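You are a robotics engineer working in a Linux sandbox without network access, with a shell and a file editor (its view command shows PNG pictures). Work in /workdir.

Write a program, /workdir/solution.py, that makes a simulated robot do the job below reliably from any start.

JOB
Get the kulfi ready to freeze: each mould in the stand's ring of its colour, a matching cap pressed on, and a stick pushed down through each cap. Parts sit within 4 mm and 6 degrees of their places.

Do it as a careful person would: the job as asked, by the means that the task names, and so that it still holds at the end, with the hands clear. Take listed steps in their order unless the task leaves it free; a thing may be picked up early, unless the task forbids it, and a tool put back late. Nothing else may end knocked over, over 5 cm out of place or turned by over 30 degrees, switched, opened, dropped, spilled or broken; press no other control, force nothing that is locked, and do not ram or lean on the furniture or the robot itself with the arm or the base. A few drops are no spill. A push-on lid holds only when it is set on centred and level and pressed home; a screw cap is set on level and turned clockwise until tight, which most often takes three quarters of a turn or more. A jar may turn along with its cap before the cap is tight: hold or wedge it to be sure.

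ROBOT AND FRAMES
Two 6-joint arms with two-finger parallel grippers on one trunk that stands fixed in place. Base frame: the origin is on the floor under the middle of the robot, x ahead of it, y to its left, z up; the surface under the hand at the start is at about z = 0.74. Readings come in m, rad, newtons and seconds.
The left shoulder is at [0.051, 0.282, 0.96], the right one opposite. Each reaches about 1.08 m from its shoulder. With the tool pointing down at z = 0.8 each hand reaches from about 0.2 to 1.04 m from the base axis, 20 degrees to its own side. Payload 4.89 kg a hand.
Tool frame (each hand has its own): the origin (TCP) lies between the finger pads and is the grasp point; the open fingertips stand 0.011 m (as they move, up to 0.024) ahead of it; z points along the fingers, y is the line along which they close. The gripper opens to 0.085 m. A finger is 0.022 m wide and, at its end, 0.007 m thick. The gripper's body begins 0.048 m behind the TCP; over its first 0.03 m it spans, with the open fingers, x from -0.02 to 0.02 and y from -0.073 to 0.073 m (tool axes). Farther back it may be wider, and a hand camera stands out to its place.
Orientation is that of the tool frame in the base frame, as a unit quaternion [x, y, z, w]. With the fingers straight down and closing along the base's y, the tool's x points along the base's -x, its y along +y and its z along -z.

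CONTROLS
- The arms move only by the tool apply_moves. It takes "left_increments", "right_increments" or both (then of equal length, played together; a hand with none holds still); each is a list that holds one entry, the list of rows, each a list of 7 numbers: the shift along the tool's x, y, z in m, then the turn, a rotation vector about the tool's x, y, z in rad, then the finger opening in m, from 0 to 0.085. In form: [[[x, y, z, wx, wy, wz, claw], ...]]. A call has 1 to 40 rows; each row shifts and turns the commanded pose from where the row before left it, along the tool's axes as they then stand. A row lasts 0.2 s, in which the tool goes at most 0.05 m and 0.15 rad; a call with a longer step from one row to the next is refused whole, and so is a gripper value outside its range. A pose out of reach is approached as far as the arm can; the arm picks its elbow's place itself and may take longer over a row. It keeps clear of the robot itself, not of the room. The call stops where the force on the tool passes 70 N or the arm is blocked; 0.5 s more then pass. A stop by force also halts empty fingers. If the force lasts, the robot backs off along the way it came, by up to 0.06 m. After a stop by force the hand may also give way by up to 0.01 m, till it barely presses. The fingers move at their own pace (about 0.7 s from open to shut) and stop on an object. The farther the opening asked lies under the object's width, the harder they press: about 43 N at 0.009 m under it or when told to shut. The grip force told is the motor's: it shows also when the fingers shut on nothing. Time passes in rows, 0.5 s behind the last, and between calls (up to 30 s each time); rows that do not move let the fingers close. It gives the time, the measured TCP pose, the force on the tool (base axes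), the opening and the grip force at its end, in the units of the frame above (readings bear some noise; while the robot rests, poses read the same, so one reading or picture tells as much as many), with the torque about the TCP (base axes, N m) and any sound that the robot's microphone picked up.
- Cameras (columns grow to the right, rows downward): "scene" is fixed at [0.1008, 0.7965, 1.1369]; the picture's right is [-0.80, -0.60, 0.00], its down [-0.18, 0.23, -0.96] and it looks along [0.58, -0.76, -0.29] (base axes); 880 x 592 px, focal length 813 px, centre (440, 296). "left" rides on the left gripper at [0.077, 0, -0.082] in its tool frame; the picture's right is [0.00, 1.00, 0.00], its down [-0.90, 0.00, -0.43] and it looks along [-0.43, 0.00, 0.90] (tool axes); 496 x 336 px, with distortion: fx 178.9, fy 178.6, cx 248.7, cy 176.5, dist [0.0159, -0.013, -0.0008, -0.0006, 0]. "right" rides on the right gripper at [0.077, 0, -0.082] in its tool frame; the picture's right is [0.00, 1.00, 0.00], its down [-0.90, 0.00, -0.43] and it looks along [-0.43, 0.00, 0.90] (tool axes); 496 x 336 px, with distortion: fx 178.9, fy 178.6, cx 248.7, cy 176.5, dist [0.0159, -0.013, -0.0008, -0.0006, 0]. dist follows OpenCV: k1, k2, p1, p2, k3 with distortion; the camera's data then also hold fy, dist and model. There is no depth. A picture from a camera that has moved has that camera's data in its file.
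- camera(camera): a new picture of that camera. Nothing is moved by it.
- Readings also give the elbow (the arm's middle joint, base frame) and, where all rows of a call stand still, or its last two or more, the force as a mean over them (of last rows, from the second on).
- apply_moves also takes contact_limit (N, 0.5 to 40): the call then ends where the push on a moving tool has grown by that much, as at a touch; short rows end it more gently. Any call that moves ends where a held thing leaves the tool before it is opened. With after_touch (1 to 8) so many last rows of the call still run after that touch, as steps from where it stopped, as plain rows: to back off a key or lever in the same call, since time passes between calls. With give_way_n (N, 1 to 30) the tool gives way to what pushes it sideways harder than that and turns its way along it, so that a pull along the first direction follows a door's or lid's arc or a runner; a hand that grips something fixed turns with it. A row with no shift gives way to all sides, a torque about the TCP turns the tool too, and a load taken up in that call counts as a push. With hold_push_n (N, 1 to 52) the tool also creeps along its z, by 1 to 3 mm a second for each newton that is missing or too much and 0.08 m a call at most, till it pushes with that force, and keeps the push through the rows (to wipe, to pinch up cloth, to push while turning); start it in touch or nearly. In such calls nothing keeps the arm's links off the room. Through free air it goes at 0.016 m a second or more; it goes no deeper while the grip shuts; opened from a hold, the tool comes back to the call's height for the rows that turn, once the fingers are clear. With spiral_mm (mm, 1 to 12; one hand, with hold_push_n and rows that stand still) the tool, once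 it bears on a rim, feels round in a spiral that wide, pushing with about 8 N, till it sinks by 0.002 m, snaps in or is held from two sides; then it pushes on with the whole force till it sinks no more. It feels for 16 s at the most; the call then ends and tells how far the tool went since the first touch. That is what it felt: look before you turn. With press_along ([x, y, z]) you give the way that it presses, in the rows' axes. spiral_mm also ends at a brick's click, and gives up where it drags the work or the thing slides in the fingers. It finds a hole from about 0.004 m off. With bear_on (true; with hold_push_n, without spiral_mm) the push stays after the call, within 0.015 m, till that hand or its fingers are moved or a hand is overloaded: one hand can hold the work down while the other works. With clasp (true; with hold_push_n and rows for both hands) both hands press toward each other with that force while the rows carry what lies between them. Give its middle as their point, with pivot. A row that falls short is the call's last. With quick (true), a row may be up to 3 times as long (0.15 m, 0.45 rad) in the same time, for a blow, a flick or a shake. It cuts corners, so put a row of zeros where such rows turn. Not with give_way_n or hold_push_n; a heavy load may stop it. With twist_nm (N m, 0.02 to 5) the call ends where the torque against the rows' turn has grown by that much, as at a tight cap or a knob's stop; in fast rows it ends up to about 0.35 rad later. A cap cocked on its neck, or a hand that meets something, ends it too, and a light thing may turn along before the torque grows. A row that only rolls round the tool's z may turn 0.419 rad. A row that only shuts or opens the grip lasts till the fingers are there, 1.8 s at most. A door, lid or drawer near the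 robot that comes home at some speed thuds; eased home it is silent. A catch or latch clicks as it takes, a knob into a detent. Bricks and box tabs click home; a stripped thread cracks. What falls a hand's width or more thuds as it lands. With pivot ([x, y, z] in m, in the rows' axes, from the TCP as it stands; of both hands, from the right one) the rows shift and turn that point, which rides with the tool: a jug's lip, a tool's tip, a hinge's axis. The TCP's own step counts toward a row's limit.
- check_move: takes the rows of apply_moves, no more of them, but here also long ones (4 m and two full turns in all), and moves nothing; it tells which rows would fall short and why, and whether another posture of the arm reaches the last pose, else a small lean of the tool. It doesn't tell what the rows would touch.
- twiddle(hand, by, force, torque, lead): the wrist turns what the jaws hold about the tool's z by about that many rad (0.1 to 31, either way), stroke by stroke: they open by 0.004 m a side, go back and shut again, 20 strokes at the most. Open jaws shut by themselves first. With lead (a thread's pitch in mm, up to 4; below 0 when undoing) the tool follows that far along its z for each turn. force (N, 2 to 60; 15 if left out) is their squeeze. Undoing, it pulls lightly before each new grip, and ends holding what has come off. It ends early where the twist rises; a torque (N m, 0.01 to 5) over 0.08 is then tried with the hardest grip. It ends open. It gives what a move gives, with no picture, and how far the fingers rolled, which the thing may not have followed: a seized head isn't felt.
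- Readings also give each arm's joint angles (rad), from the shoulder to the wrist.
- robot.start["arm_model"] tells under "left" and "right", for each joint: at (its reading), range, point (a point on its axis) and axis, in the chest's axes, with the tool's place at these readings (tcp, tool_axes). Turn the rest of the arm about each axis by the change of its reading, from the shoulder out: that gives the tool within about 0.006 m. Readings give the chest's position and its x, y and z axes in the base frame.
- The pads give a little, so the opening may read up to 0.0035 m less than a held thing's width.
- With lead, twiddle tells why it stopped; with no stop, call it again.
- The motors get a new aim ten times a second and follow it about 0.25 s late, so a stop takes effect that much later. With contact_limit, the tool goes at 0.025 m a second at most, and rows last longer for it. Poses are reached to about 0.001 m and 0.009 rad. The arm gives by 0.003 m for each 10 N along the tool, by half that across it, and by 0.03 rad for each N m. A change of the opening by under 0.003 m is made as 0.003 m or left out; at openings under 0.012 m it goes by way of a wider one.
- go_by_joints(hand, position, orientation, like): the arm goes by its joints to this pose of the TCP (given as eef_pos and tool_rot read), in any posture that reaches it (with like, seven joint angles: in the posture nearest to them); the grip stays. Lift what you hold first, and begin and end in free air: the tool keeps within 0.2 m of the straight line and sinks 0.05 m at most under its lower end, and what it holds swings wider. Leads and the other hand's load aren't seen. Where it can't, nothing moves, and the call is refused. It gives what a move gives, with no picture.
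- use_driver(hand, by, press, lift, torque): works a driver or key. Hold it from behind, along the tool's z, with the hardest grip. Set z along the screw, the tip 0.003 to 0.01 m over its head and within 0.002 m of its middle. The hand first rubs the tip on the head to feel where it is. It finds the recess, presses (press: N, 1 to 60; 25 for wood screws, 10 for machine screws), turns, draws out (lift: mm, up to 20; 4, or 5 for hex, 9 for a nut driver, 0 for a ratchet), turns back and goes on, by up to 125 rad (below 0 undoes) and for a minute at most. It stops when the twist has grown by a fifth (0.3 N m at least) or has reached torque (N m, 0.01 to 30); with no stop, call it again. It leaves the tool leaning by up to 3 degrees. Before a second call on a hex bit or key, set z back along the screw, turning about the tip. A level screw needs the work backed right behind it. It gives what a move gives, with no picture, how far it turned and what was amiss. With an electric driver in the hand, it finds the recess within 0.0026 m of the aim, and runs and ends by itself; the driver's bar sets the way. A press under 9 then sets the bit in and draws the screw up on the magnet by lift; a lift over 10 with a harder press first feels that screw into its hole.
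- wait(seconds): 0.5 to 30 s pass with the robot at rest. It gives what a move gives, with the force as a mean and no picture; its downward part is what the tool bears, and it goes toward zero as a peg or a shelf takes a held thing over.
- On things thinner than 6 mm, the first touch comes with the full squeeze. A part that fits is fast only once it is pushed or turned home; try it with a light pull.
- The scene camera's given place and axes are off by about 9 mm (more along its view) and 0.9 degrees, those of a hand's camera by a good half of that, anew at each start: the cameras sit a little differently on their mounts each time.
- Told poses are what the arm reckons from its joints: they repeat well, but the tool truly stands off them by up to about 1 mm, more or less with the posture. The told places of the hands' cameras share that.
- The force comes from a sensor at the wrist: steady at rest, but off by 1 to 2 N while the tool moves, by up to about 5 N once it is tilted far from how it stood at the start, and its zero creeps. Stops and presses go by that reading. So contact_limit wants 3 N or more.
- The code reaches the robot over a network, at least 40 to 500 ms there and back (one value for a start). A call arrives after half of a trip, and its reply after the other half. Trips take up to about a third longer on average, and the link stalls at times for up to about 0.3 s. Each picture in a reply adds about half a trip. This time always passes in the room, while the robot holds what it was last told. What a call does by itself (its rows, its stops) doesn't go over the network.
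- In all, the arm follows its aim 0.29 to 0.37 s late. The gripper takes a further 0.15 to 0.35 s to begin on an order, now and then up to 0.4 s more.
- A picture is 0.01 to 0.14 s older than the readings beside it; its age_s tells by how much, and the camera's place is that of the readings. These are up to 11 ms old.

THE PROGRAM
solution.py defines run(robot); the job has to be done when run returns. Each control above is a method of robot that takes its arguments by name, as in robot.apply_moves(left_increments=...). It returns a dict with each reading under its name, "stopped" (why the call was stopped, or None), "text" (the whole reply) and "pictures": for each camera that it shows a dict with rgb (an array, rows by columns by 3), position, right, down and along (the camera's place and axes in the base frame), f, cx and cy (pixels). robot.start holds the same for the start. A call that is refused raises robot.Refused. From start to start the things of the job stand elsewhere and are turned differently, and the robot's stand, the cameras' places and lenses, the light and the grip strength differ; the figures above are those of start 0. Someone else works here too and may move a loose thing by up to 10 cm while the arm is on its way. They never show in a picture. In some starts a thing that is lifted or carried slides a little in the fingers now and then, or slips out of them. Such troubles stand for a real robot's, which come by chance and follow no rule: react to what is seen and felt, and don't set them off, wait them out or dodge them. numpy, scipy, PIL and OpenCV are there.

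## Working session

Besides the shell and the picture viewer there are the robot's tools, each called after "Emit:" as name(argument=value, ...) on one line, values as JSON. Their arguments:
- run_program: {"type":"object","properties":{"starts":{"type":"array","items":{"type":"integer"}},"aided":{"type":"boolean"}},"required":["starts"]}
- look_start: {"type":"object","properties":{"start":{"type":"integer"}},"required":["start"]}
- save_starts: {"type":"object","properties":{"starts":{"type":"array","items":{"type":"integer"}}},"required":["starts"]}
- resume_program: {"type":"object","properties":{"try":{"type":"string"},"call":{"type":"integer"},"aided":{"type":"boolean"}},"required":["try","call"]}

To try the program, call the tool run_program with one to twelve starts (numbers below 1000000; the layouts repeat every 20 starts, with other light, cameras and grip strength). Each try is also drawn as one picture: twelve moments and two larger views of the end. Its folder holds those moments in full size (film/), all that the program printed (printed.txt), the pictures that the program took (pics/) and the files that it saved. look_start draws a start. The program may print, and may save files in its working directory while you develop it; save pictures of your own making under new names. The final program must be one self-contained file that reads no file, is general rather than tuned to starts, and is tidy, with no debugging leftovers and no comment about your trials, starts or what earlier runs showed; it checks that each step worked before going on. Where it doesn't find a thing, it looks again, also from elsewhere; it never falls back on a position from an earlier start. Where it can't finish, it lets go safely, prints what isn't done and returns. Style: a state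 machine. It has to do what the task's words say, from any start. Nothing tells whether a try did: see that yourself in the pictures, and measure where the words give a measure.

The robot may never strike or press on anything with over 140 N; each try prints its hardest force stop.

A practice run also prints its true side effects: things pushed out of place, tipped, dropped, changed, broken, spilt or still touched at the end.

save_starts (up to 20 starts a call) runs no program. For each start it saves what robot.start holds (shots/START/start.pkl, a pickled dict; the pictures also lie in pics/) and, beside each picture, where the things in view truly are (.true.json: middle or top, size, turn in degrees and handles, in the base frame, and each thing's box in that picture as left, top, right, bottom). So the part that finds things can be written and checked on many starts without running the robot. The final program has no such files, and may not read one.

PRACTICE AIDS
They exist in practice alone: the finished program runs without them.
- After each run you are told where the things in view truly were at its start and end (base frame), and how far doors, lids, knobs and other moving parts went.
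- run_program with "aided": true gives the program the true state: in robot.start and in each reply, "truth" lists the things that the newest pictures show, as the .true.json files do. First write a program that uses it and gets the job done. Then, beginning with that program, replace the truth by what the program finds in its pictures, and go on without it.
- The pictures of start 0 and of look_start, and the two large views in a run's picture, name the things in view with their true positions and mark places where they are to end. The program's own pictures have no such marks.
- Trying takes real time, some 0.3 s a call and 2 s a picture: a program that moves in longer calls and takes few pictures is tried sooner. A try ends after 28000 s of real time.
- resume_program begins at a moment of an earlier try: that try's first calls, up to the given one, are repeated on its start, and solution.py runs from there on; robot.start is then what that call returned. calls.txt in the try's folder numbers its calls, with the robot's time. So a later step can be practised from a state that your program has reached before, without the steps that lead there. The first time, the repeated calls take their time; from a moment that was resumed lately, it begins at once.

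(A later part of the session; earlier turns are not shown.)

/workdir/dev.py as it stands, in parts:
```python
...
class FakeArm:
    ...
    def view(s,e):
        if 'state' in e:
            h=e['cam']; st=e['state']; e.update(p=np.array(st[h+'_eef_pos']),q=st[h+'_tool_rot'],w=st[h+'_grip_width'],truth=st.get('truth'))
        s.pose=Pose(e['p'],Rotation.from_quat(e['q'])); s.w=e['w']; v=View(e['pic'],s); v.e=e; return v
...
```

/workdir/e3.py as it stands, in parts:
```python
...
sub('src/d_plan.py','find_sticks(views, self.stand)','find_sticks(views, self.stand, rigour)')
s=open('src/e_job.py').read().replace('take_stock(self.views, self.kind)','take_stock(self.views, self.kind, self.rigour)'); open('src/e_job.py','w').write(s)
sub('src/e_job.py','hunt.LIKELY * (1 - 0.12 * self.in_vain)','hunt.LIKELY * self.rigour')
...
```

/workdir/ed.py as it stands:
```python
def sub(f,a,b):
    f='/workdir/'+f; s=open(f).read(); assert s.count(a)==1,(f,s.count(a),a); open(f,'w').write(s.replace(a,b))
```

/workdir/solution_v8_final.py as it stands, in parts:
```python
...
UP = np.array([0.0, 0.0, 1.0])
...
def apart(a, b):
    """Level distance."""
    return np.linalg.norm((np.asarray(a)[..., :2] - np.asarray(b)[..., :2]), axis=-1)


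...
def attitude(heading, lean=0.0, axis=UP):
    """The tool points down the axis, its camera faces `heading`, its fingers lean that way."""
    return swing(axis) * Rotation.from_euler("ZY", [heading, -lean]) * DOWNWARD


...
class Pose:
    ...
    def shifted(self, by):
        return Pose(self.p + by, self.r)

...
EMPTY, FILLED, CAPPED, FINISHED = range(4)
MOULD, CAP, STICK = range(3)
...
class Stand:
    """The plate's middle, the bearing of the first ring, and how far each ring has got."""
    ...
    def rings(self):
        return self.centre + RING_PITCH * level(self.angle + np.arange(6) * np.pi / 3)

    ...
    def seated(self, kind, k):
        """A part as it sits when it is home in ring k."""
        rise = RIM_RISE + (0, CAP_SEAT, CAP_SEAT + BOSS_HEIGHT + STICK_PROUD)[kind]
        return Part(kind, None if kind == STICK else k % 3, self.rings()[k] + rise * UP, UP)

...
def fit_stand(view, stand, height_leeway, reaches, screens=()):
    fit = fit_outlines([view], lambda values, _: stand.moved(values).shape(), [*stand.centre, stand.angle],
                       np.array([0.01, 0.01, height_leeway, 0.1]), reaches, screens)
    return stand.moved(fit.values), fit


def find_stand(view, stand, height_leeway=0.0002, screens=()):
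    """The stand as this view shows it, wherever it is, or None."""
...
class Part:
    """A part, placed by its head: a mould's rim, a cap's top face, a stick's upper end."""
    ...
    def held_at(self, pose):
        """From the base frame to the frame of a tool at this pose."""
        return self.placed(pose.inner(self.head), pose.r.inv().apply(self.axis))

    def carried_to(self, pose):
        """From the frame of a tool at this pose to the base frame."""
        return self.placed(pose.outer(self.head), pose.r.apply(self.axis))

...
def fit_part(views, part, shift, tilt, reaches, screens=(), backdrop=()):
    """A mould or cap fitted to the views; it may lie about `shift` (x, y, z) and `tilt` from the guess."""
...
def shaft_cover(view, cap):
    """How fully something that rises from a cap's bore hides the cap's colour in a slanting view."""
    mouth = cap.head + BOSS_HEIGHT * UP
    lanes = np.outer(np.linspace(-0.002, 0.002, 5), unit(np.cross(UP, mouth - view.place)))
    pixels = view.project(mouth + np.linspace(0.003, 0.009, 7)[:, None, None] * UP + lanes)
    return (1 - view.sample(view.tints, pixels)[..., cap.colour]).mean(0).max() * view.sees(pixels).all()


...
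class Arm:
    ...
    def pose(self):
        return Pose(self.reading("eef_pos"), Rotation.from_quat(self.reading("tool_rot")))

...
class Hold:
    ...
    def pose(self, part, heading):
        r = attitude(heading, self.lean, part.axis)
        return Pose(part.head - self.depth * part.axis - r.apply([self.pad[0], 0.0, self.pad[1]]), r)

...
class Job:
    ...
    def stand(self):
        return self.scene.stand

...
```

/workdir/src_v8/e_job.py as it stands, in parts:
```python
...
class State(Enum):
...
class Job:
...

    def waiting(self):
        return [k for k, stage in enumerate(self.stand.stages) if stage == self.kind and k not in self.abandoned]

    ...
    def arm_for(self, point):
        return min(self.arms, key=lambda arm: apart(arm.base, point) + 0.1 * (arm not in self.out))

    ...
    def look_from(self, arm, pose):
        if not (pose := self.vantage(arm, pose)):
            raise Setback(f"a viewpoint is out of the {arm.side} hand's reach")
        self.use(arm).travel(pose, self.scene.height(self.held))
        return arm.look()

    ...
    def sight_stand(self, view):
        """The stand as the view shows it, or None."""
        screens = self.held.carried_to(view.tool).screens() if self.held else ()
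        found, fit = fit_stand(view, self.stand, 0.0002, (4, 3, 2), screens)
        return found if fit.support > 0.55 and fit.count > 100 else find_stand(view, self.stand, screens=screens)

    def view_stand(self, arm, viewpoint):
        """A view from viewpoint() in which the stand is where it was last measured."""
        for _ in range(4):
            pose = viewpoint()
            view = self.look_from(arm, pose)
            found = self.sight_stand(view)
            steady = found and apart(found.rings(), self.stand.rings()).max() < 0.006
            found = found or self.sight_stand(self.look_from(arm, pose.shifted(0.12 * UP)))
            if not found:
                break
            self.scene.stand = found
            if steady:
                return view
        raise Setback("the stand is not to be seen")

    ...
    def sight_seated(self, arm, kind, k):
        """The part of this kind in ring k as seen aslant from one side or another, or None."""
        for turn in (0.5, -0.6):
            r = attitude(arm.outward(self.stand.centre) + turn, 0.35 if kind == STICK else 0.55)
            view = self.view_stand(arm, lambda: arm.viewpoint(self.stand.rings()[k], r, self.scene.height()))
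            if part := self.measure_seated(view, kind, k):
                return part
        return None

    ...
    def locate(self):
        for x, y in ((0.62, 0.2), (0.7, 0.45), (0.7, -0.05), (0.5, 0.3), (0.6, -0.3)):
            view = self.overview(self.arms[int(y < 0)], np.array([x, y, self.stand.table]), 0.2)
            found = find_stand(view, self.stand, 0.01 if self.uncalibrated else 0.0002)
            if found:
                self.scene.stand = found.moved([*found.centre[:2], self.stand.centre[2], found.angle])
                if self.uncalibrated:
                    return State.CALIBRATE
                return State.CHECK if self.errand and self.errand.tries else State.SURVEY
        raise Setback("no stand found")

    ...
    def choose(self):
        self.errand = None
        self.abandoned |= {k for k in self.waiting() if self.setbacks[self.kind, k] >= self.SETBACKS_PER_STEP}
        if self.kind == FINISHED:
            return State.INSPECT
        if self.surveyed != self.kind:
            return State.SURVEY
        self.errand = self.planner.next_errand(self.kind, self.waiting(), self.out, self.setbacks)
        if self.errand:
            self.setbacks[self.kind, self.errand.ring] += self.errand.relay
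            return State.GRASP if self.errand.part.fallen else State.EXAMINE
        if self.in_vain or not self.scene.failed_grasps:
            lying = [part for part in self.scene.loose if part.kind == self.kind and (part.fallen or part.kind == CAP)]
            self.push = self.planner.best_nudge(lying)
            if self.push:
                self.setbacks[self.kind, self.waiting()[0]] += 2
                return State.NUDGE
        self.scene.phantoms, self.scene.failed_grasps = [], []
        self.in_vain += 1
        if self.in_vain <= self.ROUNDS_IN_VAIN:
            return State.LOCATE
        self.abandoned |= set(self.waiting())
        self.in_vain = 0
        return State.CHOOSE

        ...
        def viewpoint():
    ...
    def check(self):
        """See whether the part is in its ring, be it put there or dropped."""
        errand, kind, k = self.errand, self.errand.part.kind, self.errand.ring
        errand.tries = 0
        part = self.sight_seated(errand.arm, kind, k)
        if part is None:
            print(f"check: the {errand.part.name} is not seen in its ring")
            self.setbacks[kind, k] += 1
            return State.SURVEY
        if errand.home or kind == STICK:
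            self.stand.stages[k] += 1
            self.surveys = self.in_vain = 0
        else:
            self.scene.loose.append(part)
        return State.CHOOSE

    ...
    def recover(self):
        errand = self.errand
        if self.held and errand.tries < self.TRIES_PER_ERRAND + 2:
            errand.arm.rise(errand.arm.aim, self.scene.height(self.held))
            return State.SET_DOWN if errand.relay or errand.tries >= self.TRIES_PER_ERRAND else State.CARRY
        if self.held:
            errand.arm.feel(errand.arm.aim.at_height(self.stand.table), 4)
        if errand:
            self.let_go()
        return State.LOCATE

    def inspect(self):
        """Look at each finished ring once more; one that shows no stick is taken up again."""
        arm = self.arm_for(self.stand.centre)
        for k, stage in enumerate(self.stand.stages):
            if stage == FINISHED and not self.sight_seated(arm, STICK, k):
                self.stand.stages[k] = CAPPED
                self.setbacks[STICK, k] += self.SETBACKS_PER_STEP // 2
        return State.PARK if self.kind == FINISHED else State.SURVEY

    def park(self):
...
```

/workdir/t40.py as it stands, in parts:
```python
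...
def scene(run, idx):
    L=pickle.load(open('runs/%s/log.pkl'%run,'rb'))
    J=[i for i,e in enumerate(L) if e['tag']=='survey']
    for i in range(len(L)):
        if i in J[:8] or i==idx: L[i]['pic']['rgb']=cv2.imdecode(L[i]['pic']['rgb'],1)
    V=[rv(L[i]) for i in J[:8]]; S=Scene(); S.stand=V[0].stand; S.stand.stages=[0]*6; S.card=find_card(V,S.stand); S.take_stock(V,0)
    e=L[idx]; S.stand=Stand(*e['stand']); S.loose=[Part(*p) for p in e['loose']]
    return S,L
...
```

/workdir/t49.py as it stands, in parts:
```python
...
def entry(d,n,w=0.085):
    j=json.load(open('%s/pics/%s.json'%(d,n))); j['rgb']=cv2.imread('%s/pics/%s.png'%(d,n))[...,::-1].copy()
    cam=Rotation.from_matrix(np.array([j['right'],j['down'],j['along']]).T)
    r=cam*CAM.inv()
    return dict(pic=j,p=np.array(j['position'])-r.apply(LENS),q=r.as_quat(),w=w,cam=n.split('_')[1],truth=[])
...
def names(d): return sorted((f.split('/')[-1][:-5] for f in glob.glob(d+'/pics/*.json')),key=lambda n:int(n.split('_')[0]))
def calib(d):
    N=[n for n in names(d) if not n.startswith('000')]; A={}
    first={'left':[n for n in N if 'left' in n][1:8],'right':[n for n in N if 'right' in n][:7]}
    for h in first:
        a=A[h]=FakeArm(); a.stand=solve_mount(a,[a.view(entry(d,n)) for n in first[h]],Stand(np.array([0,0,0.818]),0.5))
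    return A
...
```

View /workdir/pics/a305.png

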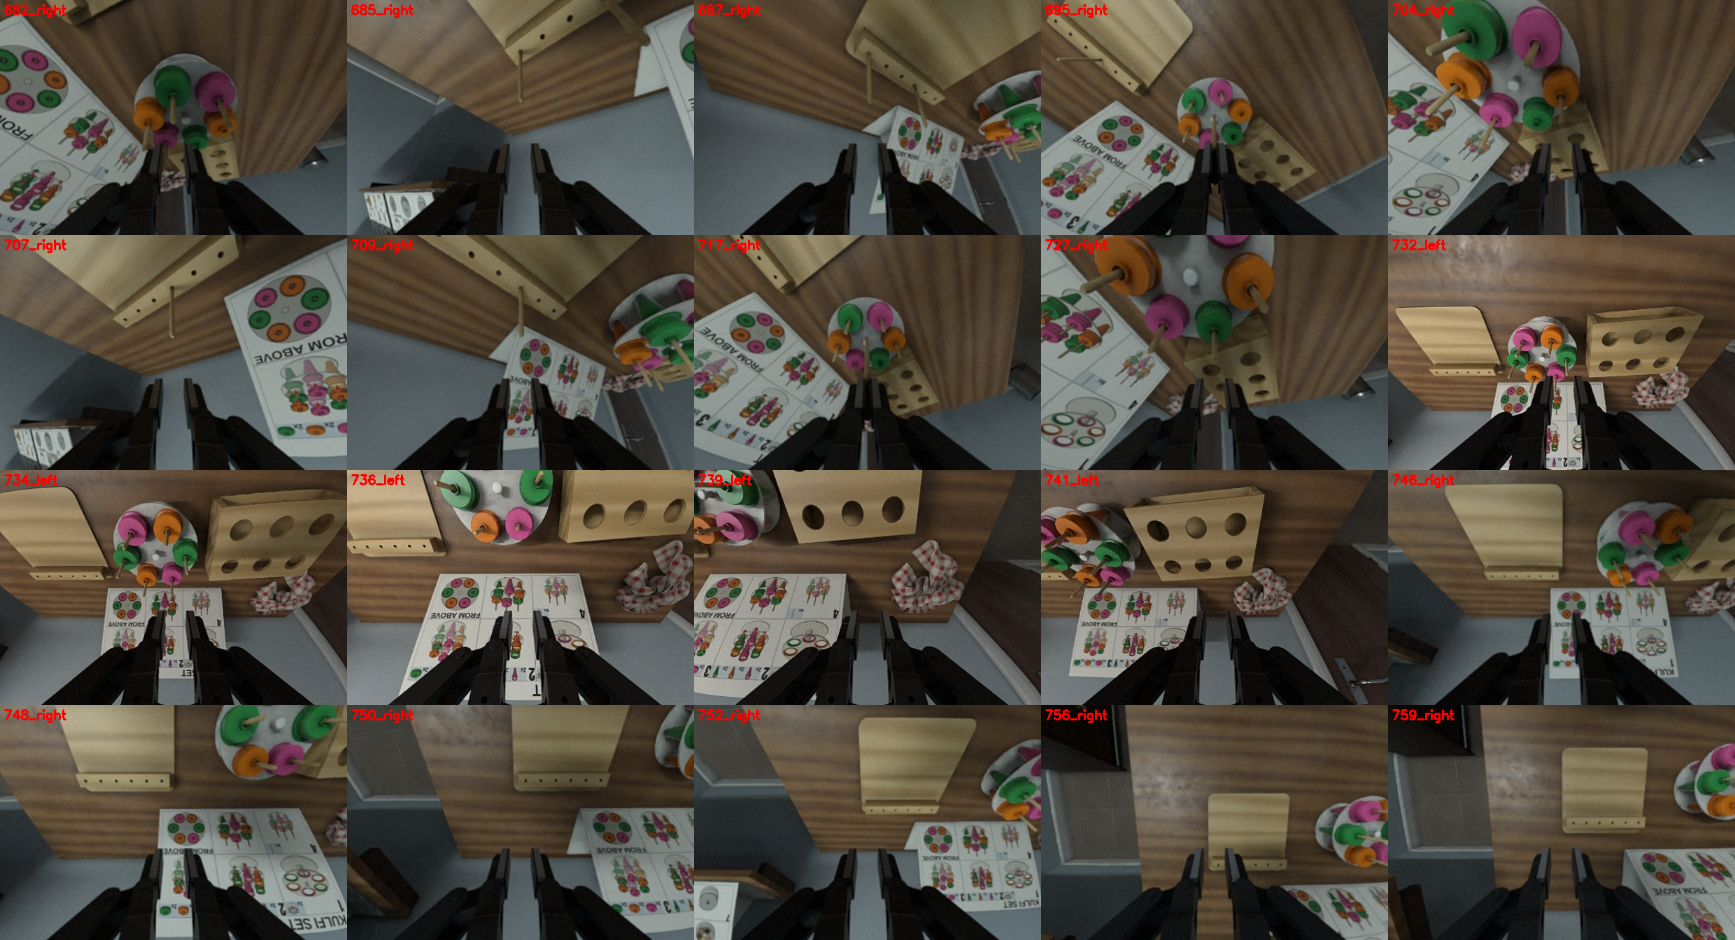

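```bash
cd /workdir; cat > t53.py <<'E'
from t49 import *
for s,lo,hi in ((305,440,900),(312,428,900)):
    d='runs/025_start%d'%s
    N=[n for n in names(d) if lo<=int(n.split('_')[0])<=hi]
    print(s,N[:24])
    ims=[]
    for n in N[:15]:
        im=cv2.imread('%s/pics/%s.png'%(d,n)); cv2.putText(im,n,(5,20),0,0.6,(0,0,255),2); ims.append(cv2.resize(im,None,fx=0.7,fy=0.7))
    while len(ims)%5: ims.append(ims[0]*0)
    cv2.imwrite('pics/a%d.png'%s,np.vstack([np.hstack(ims[i:i+5]) for i in range(0,len(ims),5)]))
E
python t53.py
```

```text
305 ['440_right', '443_right', '445_right', '450_left', '452_left', '455_left', '458_left', '461_left', '463_left', '471_left', '480_left', '482_left', '484_left', '486_left', '488_left', '490_left', '492_left', '494_left', '497_left', '499_left', '501_left', '504_left', '507_left', '513_right']
312 ['428_right', '430_right', '432_right', '434_right', '438_left', '440_left', '443_left', '445_left', '448_left', '450_left', '457_left', '466_left', '469_left', '471_left', '473_left', '475_left', '477_left', '479_left', '481_left', '484_left', '486_left', '488_left', '491_left', '493_left']
```

View /workdir/pics/a305.png

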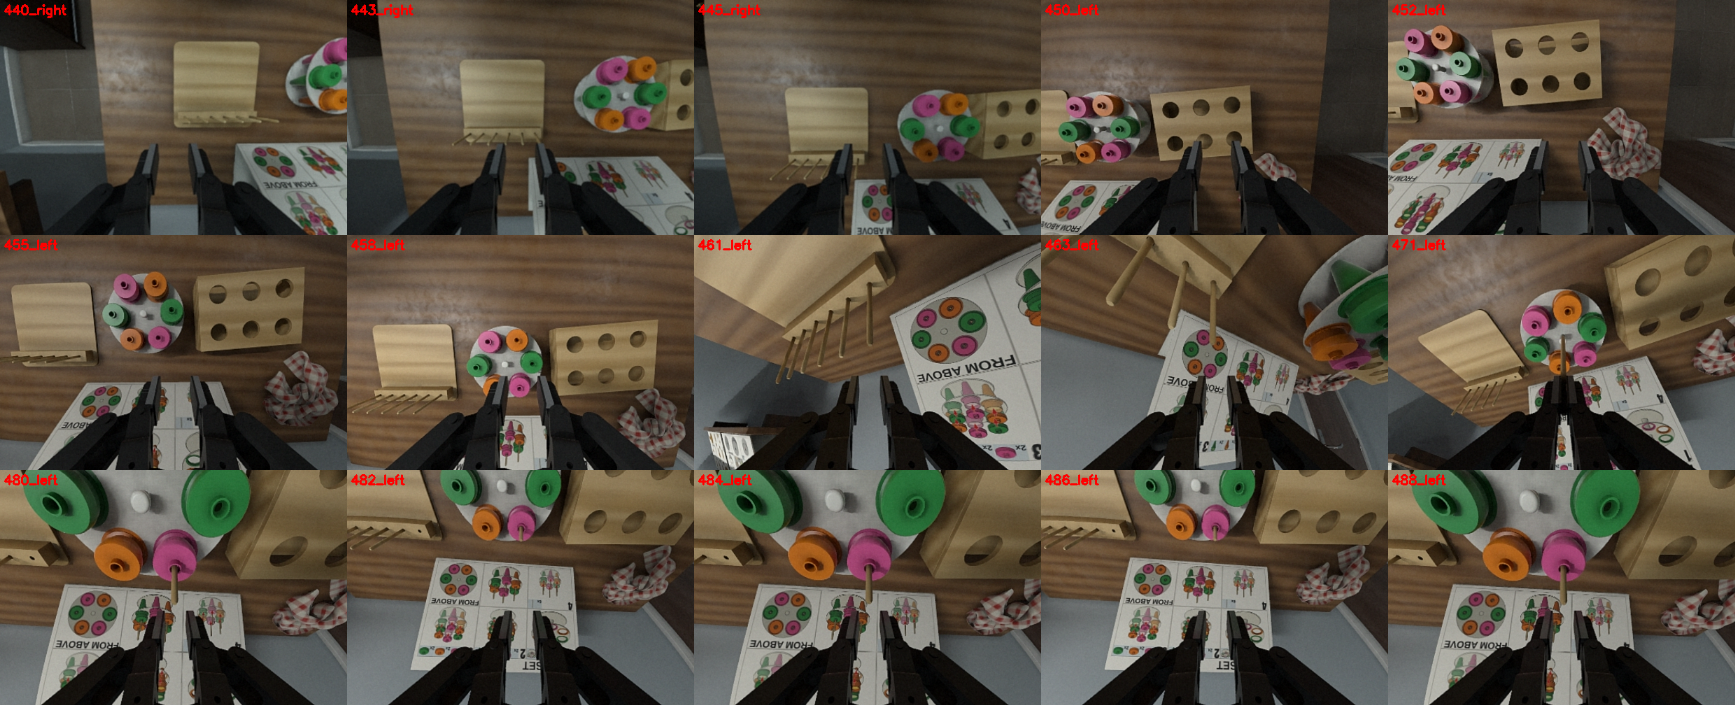

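```bash
cd /workdir; cat > t54.py <<'E'
from t49 import *
for s,ref,ns in ((305,'471_left',('480_left','482_left','484_left')),(312,'457_left',('466_left','469_left','471_left'))):
    d='runs/025_start%d'%s; A=calib(d); a=A['left']
    st=find_stand(a.view(entry(d,ref,0.005)),Stand(a.stand.centre,a.stand.angle,[2]*6))
    print(s,st.centre,st.angle)
    for n in ns:
        v=a.view(entry(d,n,0.03))
        f,fit=fit_stand(v,st,0.0002,(4,3,2))
        print(n,v.tool.p,round(fit.support,2),fit.count,apart(f.rings(),st.rings()).max(),find_stand(v,st) is not None,[round(shaft_cover(v,st.seated(CAP,k)),2) for k in range(6)])
E
python t54.py; cat src/c_arm.py | grep -n "def viewpoint" -A14; grep -n "def height" -A10 src/d_plan.py;  grep -n "def lookout" -A14 src/d_plan.py
```

```text
305 [0.6893 0.147  0.8177] 0.5841890133562416
480_left [0.7612 0.1825 0.9183] 0.93 97 0.00045866099111967174 False [np.float32(1.0), np.float32(0.0), np.float32(0.0), np.float32(0.0), np.float32(0.0), np.float32(0.0)]
482_left [0.761  0.1828 1.0383] 0.89 109 0.001134212282768793 False [np.float32(1.0), np.float32(0.0), np.float32(0.0), np.float32(0.0), np.float32(0.0), np.float32(0.0)]
484_left [0.7622 0.1817 0.9187] 0.94 98 0.0008913925630359041 False [np.float32(1.0), np.float32(0.0), np.float32(0.0), np.float32(0.0), np.float32(0.0), np.float32(0.0)]
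312 [0.7268 0.1862 0.8173] 0.5076413951299771
466_left [0.7998 0.2202 0.9183] 0.93 96 0.00038823488172828505 False [np.float32(1.0), np.float32(0.0), np.float32(0.0), np.float32(0.0), np.float32(0.0), np.float32(0.0)]
469_left [0.7994 0.22   1.0383] 0.85 105 0.00022817765101258283 False [np.float32(1.0), np.float32(0.0), np.float32(0.0), np.float32(0.0), np.float32(0.0), np.float32(0.0)]
471_left [0.8004 0.2205 0.9183] 0.96 96 0.0005197492289545704 False [np.float32(1.0), np.float32(0.0), np.float32(0.0), np.float32(0.0), np.float32(0.0), np.float32(0.0)]
79:    def viewpoint(self, target, r, height, through=None):
80-        """The pose of this attitude and height that shows the target above the fingers, or behind a held point."""
81-        lens, ray = r.apply(self.LENS), r.apply(self.SWEET_SPOT if through is None else through - self.LENS)
82-        return Pose(target - lens + ray * (height + lens[2] - target[2]) / ray[2], r)
83-
84-    def path(self, start, goal, step):
85-        turn = [self.heading(start), self.heading(goal)]
86-        tilt = [swing(start.back).as_rotvec(), swing(goal.back).as_rotvec()]
87-        angle = np.hypot(turn[1] - turn[0], np.linalg.norm(tilt[1] - tilt[0]))
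88-        count = int(max(np.linalg.norm(goal.p - start.p) / step, angle / 0.12)) + 1
89-        return [Pose(start.p + t * (goal.p - start.p),
90-                     Rotation.from_rotvec(tilt[0] + t * (tilt[1] - tilt[0]))
91-                     * attitude(turn[0] + t * (turn[1] - turn[0])))
92-                for t in np.arange(1, count + 1) / count]
93-
163:    def height(self, held=None):
164-        """The TCP's height at which the hand, and what it holds, pass over all the parts."""
165-        tallest = self.stand.table + USUAL_HEIGHTS[STICK]
166-        if FINISHED in self.stand.stages:
167-            tallest = self.stand.seated(STICK, 0).head[2]
168-        return tallest + HEADROOM + max(0.03, np.linalg.norm([held.head, held.foot], axis=1).max() if held else 0.0)
169-
170-    def lookout(self, arm, r, held):
171-        """The pose from which a held part and the stand are measured; a stick's tip lies before the plate's middle."""
172-        return arm.viewpoint(self.stand.centre, r, self.height(held), held.foot if held.kind == STICK else None)
173-
170:    def lookout(self, arm, r, held):
171-        """The pose from which a held part and the stand are measured; a stick's tip lies before the plate's middle."""
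172-        return arm.viewpoint(self.stand.centre, r, self.height(held), held.foot if held.kind == STICK else None)
173-
174-    def free_spot(self, part):
175-        """A place on the bare table before the stand, with room for the hand."""
176-        obstacles = self.obstacles(part, self.board_edges())
177-        spots = [np.array([max(self.stand.centre[0] - back, 0.38), y, self.stand.table])
178-                 for back in (0.21, 0.26) for y in (0.05, -0.05, 0.15, -0.15)]
179-        return max(spots, key=lambda spot: min(obstacles.distance(spot), 0.11))
180-
181-    def way_out(self, part):
182-        """The shifts that draw a part out from under the plate; the first rises so that it passes over the board."""
183-        rims = np.concatenate([drum.rims() for drum in part.solids()])
184-        under, way = rims[rims[:, 2] < self.stand.centre[2] - 0.005], level(bearing(part.middle - self.stand.centre))
```

```bash
cd /workdir; cat > p1.py <<'E'
from ed import sub
f='src/e_job.py'
sub(f,'''            found = self.sight_stand(view)
            steady = found and apart(found.rings(), self.stand.rings()).max() < 0.006
            found = found or self.sight_stand(self.look_from(arm, pose.shifted(0.12 * UP)))
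            if not found:
                break
            self.scene.stand = found
''','''            higher = arm.viewpoint(self.stand.centre, pose.r, pose.p[2] + 0.12)
            found = self.sight_stand(view) or self.sight_stand(self.look_from(arm, higher))
            if not found:
                break
            steady = apart(found.rings(), self.stand.rings()).max() < 0.006
            self.scene.stand = found
''')
sub(f,'''        for turn in (0.5, -0.6):
            r = attitude(''','''        for turn in (-0.6, 0.5) if self.setbacks[kind, k] % 2 else (0.5, -0.6):
            r = attitude(''')
sub(f,'''                return State.CHECK if self.errand and self.errand.tries else State.SURVEY
''','''                errand = self.errand
                unchecked = errand and errand.tries and not self.hopeless(errand.part.kind, errand.ring)
                return State.CHECK if unchecked else State.SURVEY
''')
sub(f,'''    def waiting(self):
''','''    def hopeless(self, kind, k):
        return self.setbacks[kind, k] >= self.SETBACKS_PER_STEP

    def waiting(self):
''')
sub(f,'''{k for k in self.waiting() if self.setbacks[self.kind, k] >= self.SETBACKS_PER_STEP}''','''{k for k in self.waiting() if self.hopeless(self.kind, k)}''')
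sub(f,'''        errand.tries = 0
        part = self.sight_seated''','''        part = self.sight_seated''')
sub(f,'''        if self.in_vain <= self.ROUNDS_IN_VAIN:
            return State.LOCATE
''','''        if self.in_vain <= self.ROUNDS_IN_VAIN:
            return State.INSPECT if self.kind == STICK and self.in_vain == 1 else State.LOCATE
''')
sub(f,'''        """Look at each finished ring once more; one that shows no stick is taken up again."""
        arm = self.arm_for(self.stand.centre)
        for k, stage in enumerate(self.stand.stages):
            if stage == FINISHED and not self.sight_seated(arm, STICK, k):
                self.stand.stages[k] = CAPPED
                self.setbacks[STICK, k] += self.SETBACKS_PER_STEP // 2
        return State.PARK if self.kind == FINISHED else State.SURVEY
''','''        """Count the sticks in the caps anew; a ring that shows none is taken up again."""
        arm = self.arm_for(self.stand.centre)
        for k, stage in enumerate(self.stand.stages):
            if stage >= CAPPED and self.sight_seated(arm, STICK, k):
                self.stand.stages[k] = FINISHED
            elif stage == FINISHED:
                self.stand.stages[k] = CAPPED
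                self.setbacks[STICK, k] += self.SETBACKS_PER_STEP // 2
        return State.PARK if self.kind == FINISHED else State.LOCATE
''')
E
python p1.py; cat ed.py; cat runs/025_start311/printed.txt; cat runs/025_start311/calls.txt | sed -n 60,200p | awk '{printf "%s:%s:%s ", $1,$2,substr($4,1,3)}'; python - <<'E'
from t49 import *
print(names('runs/025_start311')[20:90])
E
```

```text
def sub(f,a,b):
    f='/workdir/'+f; s=open(f).read(); assert s.count(a)==1,(f,s.count(a),a); open(f,'w').write(s.replace(a,b))
seat_mould: the green mould did not come to rest in its ring
carry: the held green mould is not to be seen
carry: the held green mould is not to be seen
carry: the held green mould is not to be seen
carry: the held green mould is not to be seen
grasp: the part slipped out of the left hand
carry: the part slipped out of the left hand
check: the stick is not seen in its ring
Done: six moulds seated, capped and given sticks.
60:121.5:app 61:121.7:cam 62:123.8:app 63:125.1:app 64:133.8:app 65:135.3:app 66:138.4:app 67:140.1:app 68:142.4:app 69:144.9:app 70:145.2:cam 71:149.2:app 72:149.4:cam 73:151.3:app 74:154.4:app 75:154.7:cam 76:156.2:app 77:159.3:app 78:161.7:app 79:164.9:app 80:166.2:app 81:169.8:app 82:170.1:cam 83:171.8:app 84:180.4:app 85:181.9:app 86:183.8:app 87:186.9:app 88:188.4:app 89:188.7:cam 90:190.4:app 91:191.7:app 92:192.0:cam 93:193.7:app 94:195.0:app 95:195.3:cam 96:196.9:app 97:198.2:app 98:198.5:cam 99:200.2:app 100:203.7:app 101:211.3:app 102:213.0:app 103:215.1:app 104:217.5:app 105:217.8:cam 106:219.6:app 107:222.7:app 108:223.0:cam 109:224.5:app 110:227.6:app 111:229.5:app 112:231.2:app 113:233.1:app 114:234.8:app 115:237.6:app 116:237.8:cam 117:240.5:app 118:240.8:cam 119:243.2:app 120:243.4:cam 121:246.1:app 122:246.4:cam 123:248.7:app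 124:248.9:cam 125:251.6:app 126:256.3:app 127:257.6:app 128:257.9:cam 129:259.9:app 130:260.2:cam 131:262.4:app 132:263.7:app 133:264.0:cam 134:266.3:app 135:266.6:cam 136:278.6:app 137:279.9:app 138:282.6:app 139:283.9:app 140:284.2:cam 141:286.1:app 142:289.1:app 143:289.4:cam 144:290.9:app 145:292.2:app 146:295.3:app 147:297.2:app 148:300.6:app 149:304.5:app 150:304.7:cam 151:306.6:app 152:315.4:app 153:316.8:app 154:320.0:app 155:321.7:app 156:324.0:app 157:327.3:app 158:327.6:cam 159:331.0:app 160:331.3:cam 161:333.1:app 162:336.2:app 163:336.5:cam 164:338.0:app 165:341.1:app 166:343.6:app 167:346.9:app 168:349.4:app 169:349.8:cam 170:351.4:app 171:360.1:app 172:361.6:app 173:364.8:app 174:366.4:app 175:368.7:app 176:371.0:app 177:371.3:cam 178:374.0:app 179:374.3:cam 180:376.1:app 181:379.2:app 182:379.5:cam 183:381.0:app 184:384.1:app 185:385.8:app 186:389.1:app 187:392.6:app 188:393.9:app 189:394.2:cam 190:396.5:app 191:405.2:app 192:406.7:app 193:409.8:app 194:411.5:app 195:413.8:app 196:417.7:app 197:418.0:cam 198:420.9:app 199:421.2:cam 200:423.0:app ['048_right', '051_right', '056_left', '059_left', '061_left', '064_left', '067_left', '070_left', '079_left', '090_left', '092_left', '096_left', '105_left', '113_left', '117_left', '120_left', '123_left', '132_left', '135_left', '144_left', '147_left', '149_left', '151_left', '153_left', '158_right', '160_right', '163_right', '165_right', '171_left', '174_left', '182_left', '191_left', '193_left', '197_left', '203_left', '213_left', '215_left', '218_left', '226_left', '235_left', '237_left', '240_left', '248_left', '257_left', '259_left', '262_left', '268_left', '277_left', '279_left', '281_left', '283_left', '285_left', '290_right', '292_right', '294_right', '296_right', '300_left', '304_left', '313_left', '326_left',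 '328_left', '331_left', '340_left', '353_left', '355_left', '357_left', '360_left', '370_left', '383_left', '385_left']
```

```bash
cd /workdir; cat > mo.py <<'E'
import sys,cv2,numpy as np,glob
d=sys.argv[1]; lo=int(sys.argv[2]); n=int(sys.argv[3]); sc=float(sys.argv[4]) if len(sys.argv)>4 else 0.7; W=int(sys.argv[5]) if len(sys.argv)>5 else 5
N=sorted((f.split('/')[-1][:-4] for f in glob.glob(d+'/pics/*.png')),key=lambda n:int(n.split('_')[0]))
N=[x for x in N if int(x.split('_')[0])>=lo and 'scene' not in x][:n]
ims=[]
for x in N:
    im=cv2.imread('%s/pics/%s.png'%(d,x)); cv2.putText(im,x,(5,20),0,0.6,(0,0,255),2); ims.append(cv2.resize(im,None,fx=sc,fy=sc))
while len(ims)%W: ims.append(ims[0]*0)
cv2.imwrite('pics/a.png',np.vstack([np.hstack(ims[i:i+W]) for i in range(0,len(ims),W)]))
E
python mo.py runs/025_start311 92 12 0.9 4; grep -n "def holding" -B2 -A8 src/c_arm.py; grep -n "def send" -A32 src/c_arm.py
```

```text
175-
176-    @property
177:    def holding(self):
178-        return self.opening + 0.002 < self.reading("grip_width") < self.opening + 0.016
179-
180-    def look(self):
181-        picture = self.robot.camera(camera=self.side)["pictures"][self.side]
182-        return View(picture, self)
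94:    def send(self, poses, **options):
95-        """One call that leads the tool through the poses; why it stopped, if it did."""
96-        rows, last = [], self.aim
97-        for pose in poses:
98-            turn = (last.r.inv() * pose.r).as_rotvec()
99-            rows.append([*last.inner(pose.p).tolist(), *turn.tolist(), float(self.opening)])
100-            last = pose
101-        self.reply = self.robot.apply_moves(**{f"{self.side}_increments": [rows]}, **options)
102-        self.aim = last
103-        self.snapped |= "snap" in str(self.reply.get("heard"))
104-        stopped = self.reply["stopped"]
105-        if stopped and "left the tool" in stopped:
106-            self.aim = self.pose
107-            raise Setback(f"the part slipped out of the {self.side} hand")
108-        return stopped
109-
110-    def move(self, *goals, step=0.04, exact=True):
111-        """Go through free air along straight legs; unless `exact`, as far as the arm gets will do."""
112-        if exact and self.spare(goals[-1]) < -0.01:
113-            raise Setback(f"a goal is out of the {self.side} hand's reach")
114-        for _ in range(3):
115-            poses = [self.aim]
116-            for goal in goals:
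117-                poses += self.path(poses[-1], goal, step)
118-            poses = poses[1:] + poses[-1:]
119-            for first in range(0, len(poses), 40):
120-                stopped = self.send(poses[first:first + 40])
121-                if stopped:
122-                    self.aim = self.pose
123-                    raise Setback(f"the {self.side} hand was stopped: {stopped}")
124-            miss, twist = np.linalg.norm(self.pose.p - self.aim.p), (self.pose.r.inv() * self.aim.r).magnitude()
125-            if miss < 0.0015 and twist < 0.015:
126-                return
```

View /workdir/pics/a.png

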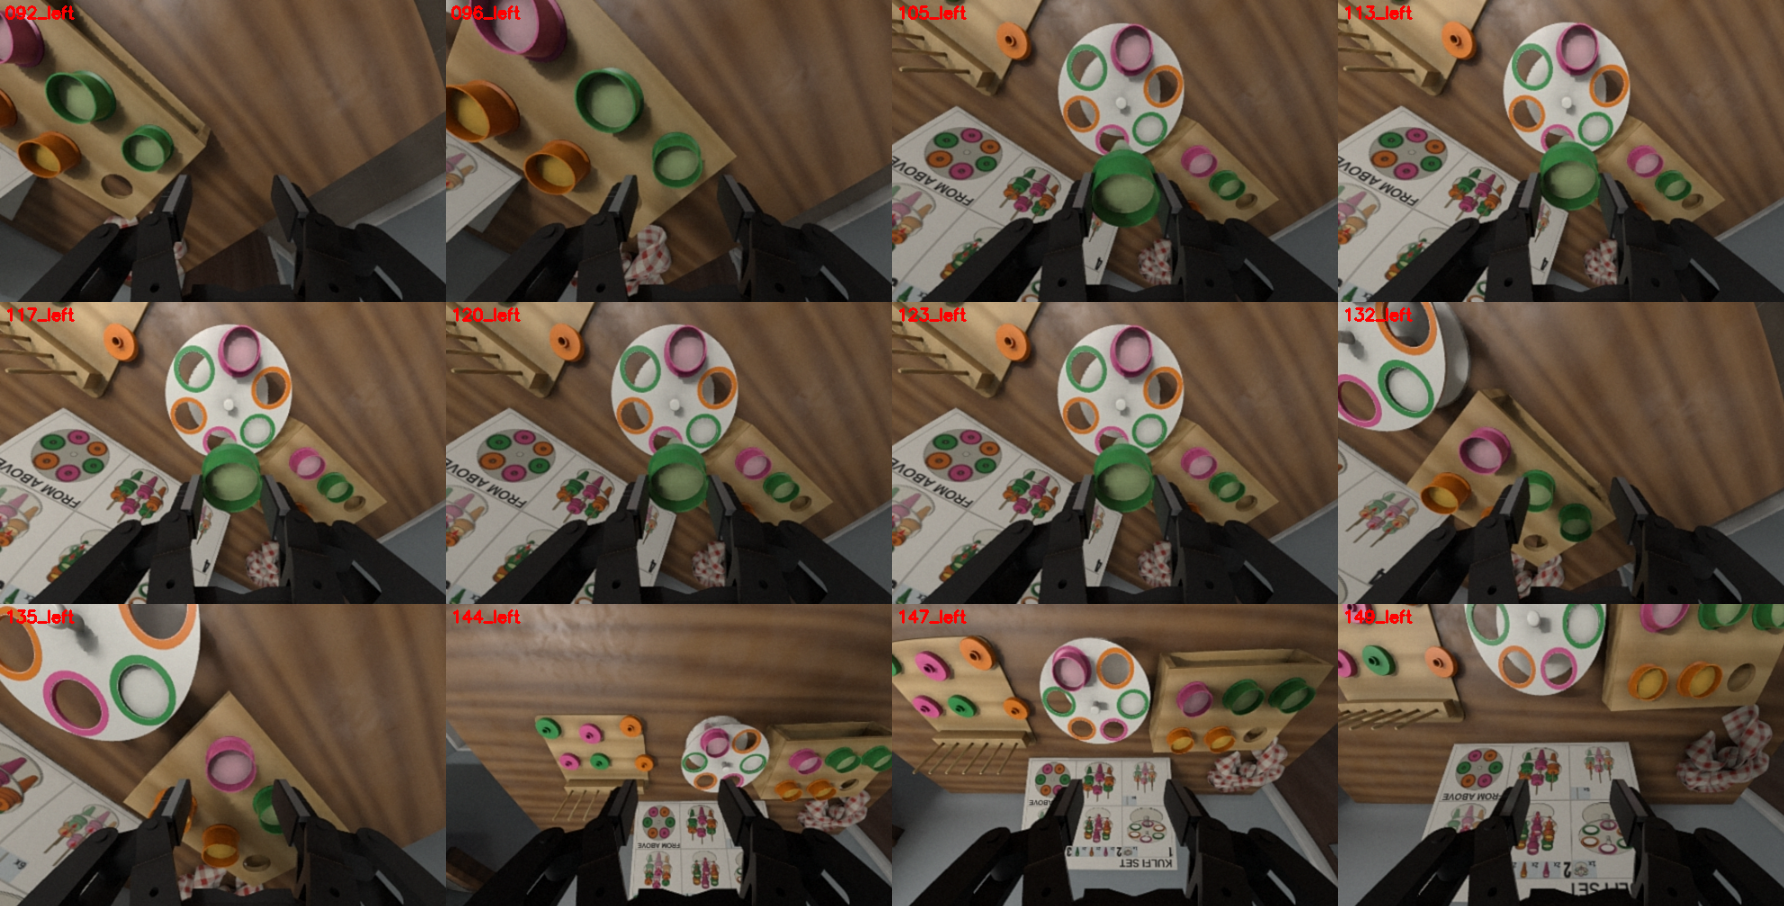

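```bash
cd /workdir; sed -n 1,110p src/d_plan.py; cat > t55.py <<'E'
from t49 import *
d='runs/025_start311'; A=calib(d); a=A['left']
for n in ('079_left','105_left','113_left','117_left'):
    v=a.view(entry(d,n,0.041))
    for col in ((0,) if n=='079_left' else (1,)):
      for z in np.arange(-0.016,0.02,0.004):
        p=Part(MOULD,col,np.array([0,0,z]),-UP).carried_to(v.tool)
        f,fit=fit_part([v],p,(0.003,0.003,0.001),0.03,(6,4,2,1.5))
        h=f.held_at(v.tool); print(n,round(z,3),round(fit.support,2),fit.count,h.head,h.axis)
E
python t55.py
```

```text
# ------------------------------------------------------------------ how to hold a part

@dataclass(frozen=True)
class Hold:
    """A way to pinch a part."""
    lean: float           # of the fingers, against the part's axis
    depth: float          # of the pinched point, below the part's head
    pad: tuple            # where that point lies between the fingers: tool x and z
    wide: float           # the opening for coming and going
    shut: float
    final: bool = True    # whether the part can go into the stand like this
    probe: float = 0.0    # how far the fingertips feel on for something to rest on
    slack: float = 0.005  # how far short of their place they may come to rest

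    @property
    def aslant(self):
        return abs(self.lean) > 0.7

    def pose(self, part, heading):
        r = attitude(heading, self.lean, part.axis)
        return Pose(part.head - self.depth * part.axis - r.apply([self.pad[0], 0.0, self.pad[1]]), r)

    def approach(self, part, heading):
        """The three poses by which the fingers come round the part."""
        pose = self.pose(part, heading)
        if not self.aslant:
            return pose.shifted(0.03 * part.axis), pose.shifted(0.03 * part.axis), pose
        near = pose.shifted(0.014 * unit(pose.back - (pose.back @ part.axis) * part.axis))
        return near.shifted(0.035 * pose.back), near, pose


def corner_hold(lean, depth):
    """A lying stick is pinched by the fingertips' lowest corners, just above what it lies on."""
    pad = np.sign(lean) * (0.0022 * np.cos(lean) - 0.011), FINGERTIP - 0.0022 * abs(np.sin(lean))
    return Hold(lean, depth, pad, 0.016, 0.0, 0 < lean < 1 and depth <= 0.02, 0.012, 0.014)


SLANTS = (0.75, -0.75, 1.15, -1.15, 1.57, -1.57, 2.0, -2.0, 2.35, -2.35)
UPRIGHT_HOLDS = (
    [Hold(lean, 0.010, (0, 0.012), 0.058, 0.038) for lean in (0.0, 0.17, 0.35)],
    [Hold(lean, -0.011 * np.tan(lean), (0, FINGERTIP), 0.028, 0.004, lean == 0, 0.007) for lean in (0.0, 0.15, 0.3)],
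    [Hold(lean, 0.015, (0, 0.005), 0.020, 0.0) for lean in (0.0, 0.2, 0.4, 0.6)])
FALLEN_HOLDS = (
    [Hold(lean, 0.008, (0, 0.012), 0.060, 0.038, 0 <= lean < 1) for lean in (0.0, 0.4, 0.6, 0.85, *SLANTS)]
    + [Hold(lean, 0.050, (0, 0.014), 0.046, 0.026, False) for lean in SLANTS[2:]],
    [replace(hold, final=False) for hold in UPRIGHT_HOLDS[CAP]]
    + [Hold(lean, 0.006, (0, 0.016), 0.062, 0.042, False)
       for lean in (0.0, 0.4, -0.4, *SLANTS, 2.15, -2.15, 2.75, -2.75, np.pi)],
    UPRIGHT_HOLDS[STICK] + [corner_hold(lean, depth) for lean in SLANTS[:6] for depth in (0.02, 0.04, 0.0625, 0.09)])
# (tilt, bearing, gap to the table) at which a part may be let go; a cap tilted by under 65 degrees tips upright
RESTS = (list(product((78, 96), (90, -90), [0.0])),
         [(0, 0, 0.0), (180, 0, 0.0), *product((35, 45, 52, 58), range(0, 360, 30), (0.0, 0.01, 0.02, 0.03))],
         list(product([90], (90, -90), [0.0])))
STEEPEST = np.radians([58, 80, 58])
HEADROOM, IMPOSSIBLE = 0.016, 1000.0


class Nudge(NamedTuple):
    """A level push with shut fingers."""
    arm: Arm
    part: Part
    start: Pose
    shift: np.ndarray


@dataclass
class Errand:
    """One part on its way to a ring, or else to a free spot from which it can be taken on."""
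    arm: Arm
    part: Part
    hold: Hold
    heading: float
    ring: int
    relay: bool = False
    held: Part = None
    goal: Pose = None
    tries: int = 0
    home: bool = False

    def aim_at(self, place, heading):
        """Set the goal at which the held part has this place."""
        r = attitude(heading, self.hold.lean, place.axis)
        r = r * Rotation.from_rotvec(np.cross(self.held.axis, r.inv().apply(place.axis)))
        self.goal = Pose(place.head - r.apply(self.held.head), r)


# ------------------------------------------------------------------ what is known of the scene

class Scene:
    """The stand, the loose parts and the furniture around them."""
    BEDS = {MOULD: (0.047, PLATE_RISE), STICK: (0.022, HOLDER_TOP)}

    def __init__(self):
        self.stand = Stand(np.array([0.0, 0.0, TABLE_HEIGHT + PLATE_RISE]), 0.5)
        self.loose, self.card, self.beds = [], [], {kind: [] for kind in self.BEDS}
        self.phantoms, self.failed_grasps, self.nudged_from = [], [], []
        self.reference, self.sticks_touched = StickHunt([], self.stand, []), False

    def others(self, part):
        return [other for other in self.loose if part is None or np.linalg.norm(other.middle - part.middle) > 0.002]

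    def lack(self, kind, colour):
        """How many such parts are still needed and not accounted for."""
        stages = self.stand.stages if colour is None else self.stand.stages[colour::3]
        listed = sum((part.kind, part.colour) == (kind, colour) for part in self.loose)
        return sum(stage <= kind for stage in stages) - listed

    def take_stock(self, views, first_kind, rigour=1.0):
079_left -0.016 0.0 29 [-0.    -0.    -0.016] [ 0. -0. -1.]
079_left -0.012 0.24 33 [ 0.0016 -0.0004 -0.0116] [-0.003   0.0019 -1.    ]
079_left -0.008 0.41 34 [ 0.0006 -0.0003 -0.008 ] [ 0.0029  0.0006 -1.    ]
079_left -0.004 0.35 37 [-0.0005 -0.     -0.0037] [ 0.0035  0.0006 -1.    ]
079_left 0.0 0.65 37 [-0.0023  0.0002  0.0011] [ 0.0012  0.0011 -1.    ]
079_left 0.004 0.68 38 [-0.003   0.0004  0.0028] [ 0.0099  0.0008 -1.    ]
079_left 0.008 0.39 38 [-0.0047  0.0004  0.0077] [ 0.0065 -0.0007 -1.    ]
079_left 0.012 0.36 39 [-0.006   0.0006  0.0117] [ 0.0088 -0.0018 -1.    ]
079_left 0.016 0.08 51 [-0.0001  0.0023  0.016 ] [ 0.0003 -0.0045 -1.    ]
105_left -0.016 0.0 29 [ 0.     0.    -0.016] [-0. -0. -1.]
105_left -0.012 0.35 34 [ 0.0025 -0.0014 -0.0118] [-0.0028  0.0037 -1.    ]
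105_left -0.008 0.3 33 [ 0.0009 -0.0006 -0.0079] [ 0.0011  0.0016 -1.    ]
105_left -0.004 0.42 36 [-0.0012  0.0001 -0.0018] [-0.0044  0.0012 -1.    ]
105_left 0.0 0.81 36 [-0.0021  0.0002  0.0002] [ 0.002   0.0006 -1.    ]
105_left 0.004 0.61 36 [-0.0029 -0.0001  0.0018] [ 0.0115 -0.0018 -0.9999]
105_left 0.008 0.39 38 [-0.0048  0.0005  0.0077] [ 0.0061 -0.0014 -1.    ]
105_left 0.012 0.28 43 [-0.0046  0.001   0.0119] [ 0.0101 -0.001  -0.9999]
105_left 0.016 0.33 43 [-0.0052  0.0003  0.016 ] [ 0.0106 -0.0005 -0.9999]
113_left -0.016 0.0 29 [-0.    -0.    -0.016] [ 0.  0. -1.]
113_left -0.012 0.0 31 [-0.    -0.    -0.012] [ 0.  0. -1.]
113_left -0.008 0.0 34 [ 0.     0.    -0.008] [ 0.  0. -1.]
113_left -0.004 0.17 41 [ 0.0031  0.0005 -0.0038] [-0.0055 -0.0018 -1.    ]
113_left 0.0 0.32 44 [ 0.0031 -0.0012  0.0002] [-0.003   0.0044 -1.    ]
113_left 0.004 0.33 45 [ 0.0017 -0.0008  0.0042] [ 0.0002  0.0045 -1.    ]
113_left 0.008 0.37 46 [ 0.0004 -0.0002  0.0082] [ 0.0033  0.0007 -1.    ]
113_left 0.012 0.52 48 [-0.0009  0.0001  0.0136] [ 0.0078 -0.0006 -1.    ]
113_left 0.016 0.82 49 [-0.0019  0.0003  0.0161] [ 0.0047  0.0011 -1.    ]
117_left -0.016 0.0 29 [ 0.     0.    -0.016] [-0.  0. -1.]
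117_left -0.012 0.0 31 [ 0.    -0.    -0.012] [-0.  0. -1.]
117_left -0.008 0.0 34 [ 0.     0.    -0.008] [-0.  0. -1.]
117_left -0.004 0.17 42 [ 0.0032  0.0005 -0.0038] [-0.0054 -0.0019 -1.    ]
117_left 0.0 0.32 44 [ 0.0031 -0.0011  0.0002] [-0.0026  0.004  -1.    ]
117_left 0.004 0.39 46 [ 0.0019 -0.001   0.0042] [-0.0002  0.0057 -1.    ]
117_left 0.008 0.37 46 [ 0.0004 -0.0001  0.0082] [ 0.0032  0.0003 -1.    ]
117_left 0.012 0.54 48 [-0.0009  0.      0.0137] [ 0.0077 -0.0022 -1.    ]
117_left 0.016 0.88 49 [-0.0019  0.0003  0.016 ] [ 0.0059  0.0037 -1.    ]
```

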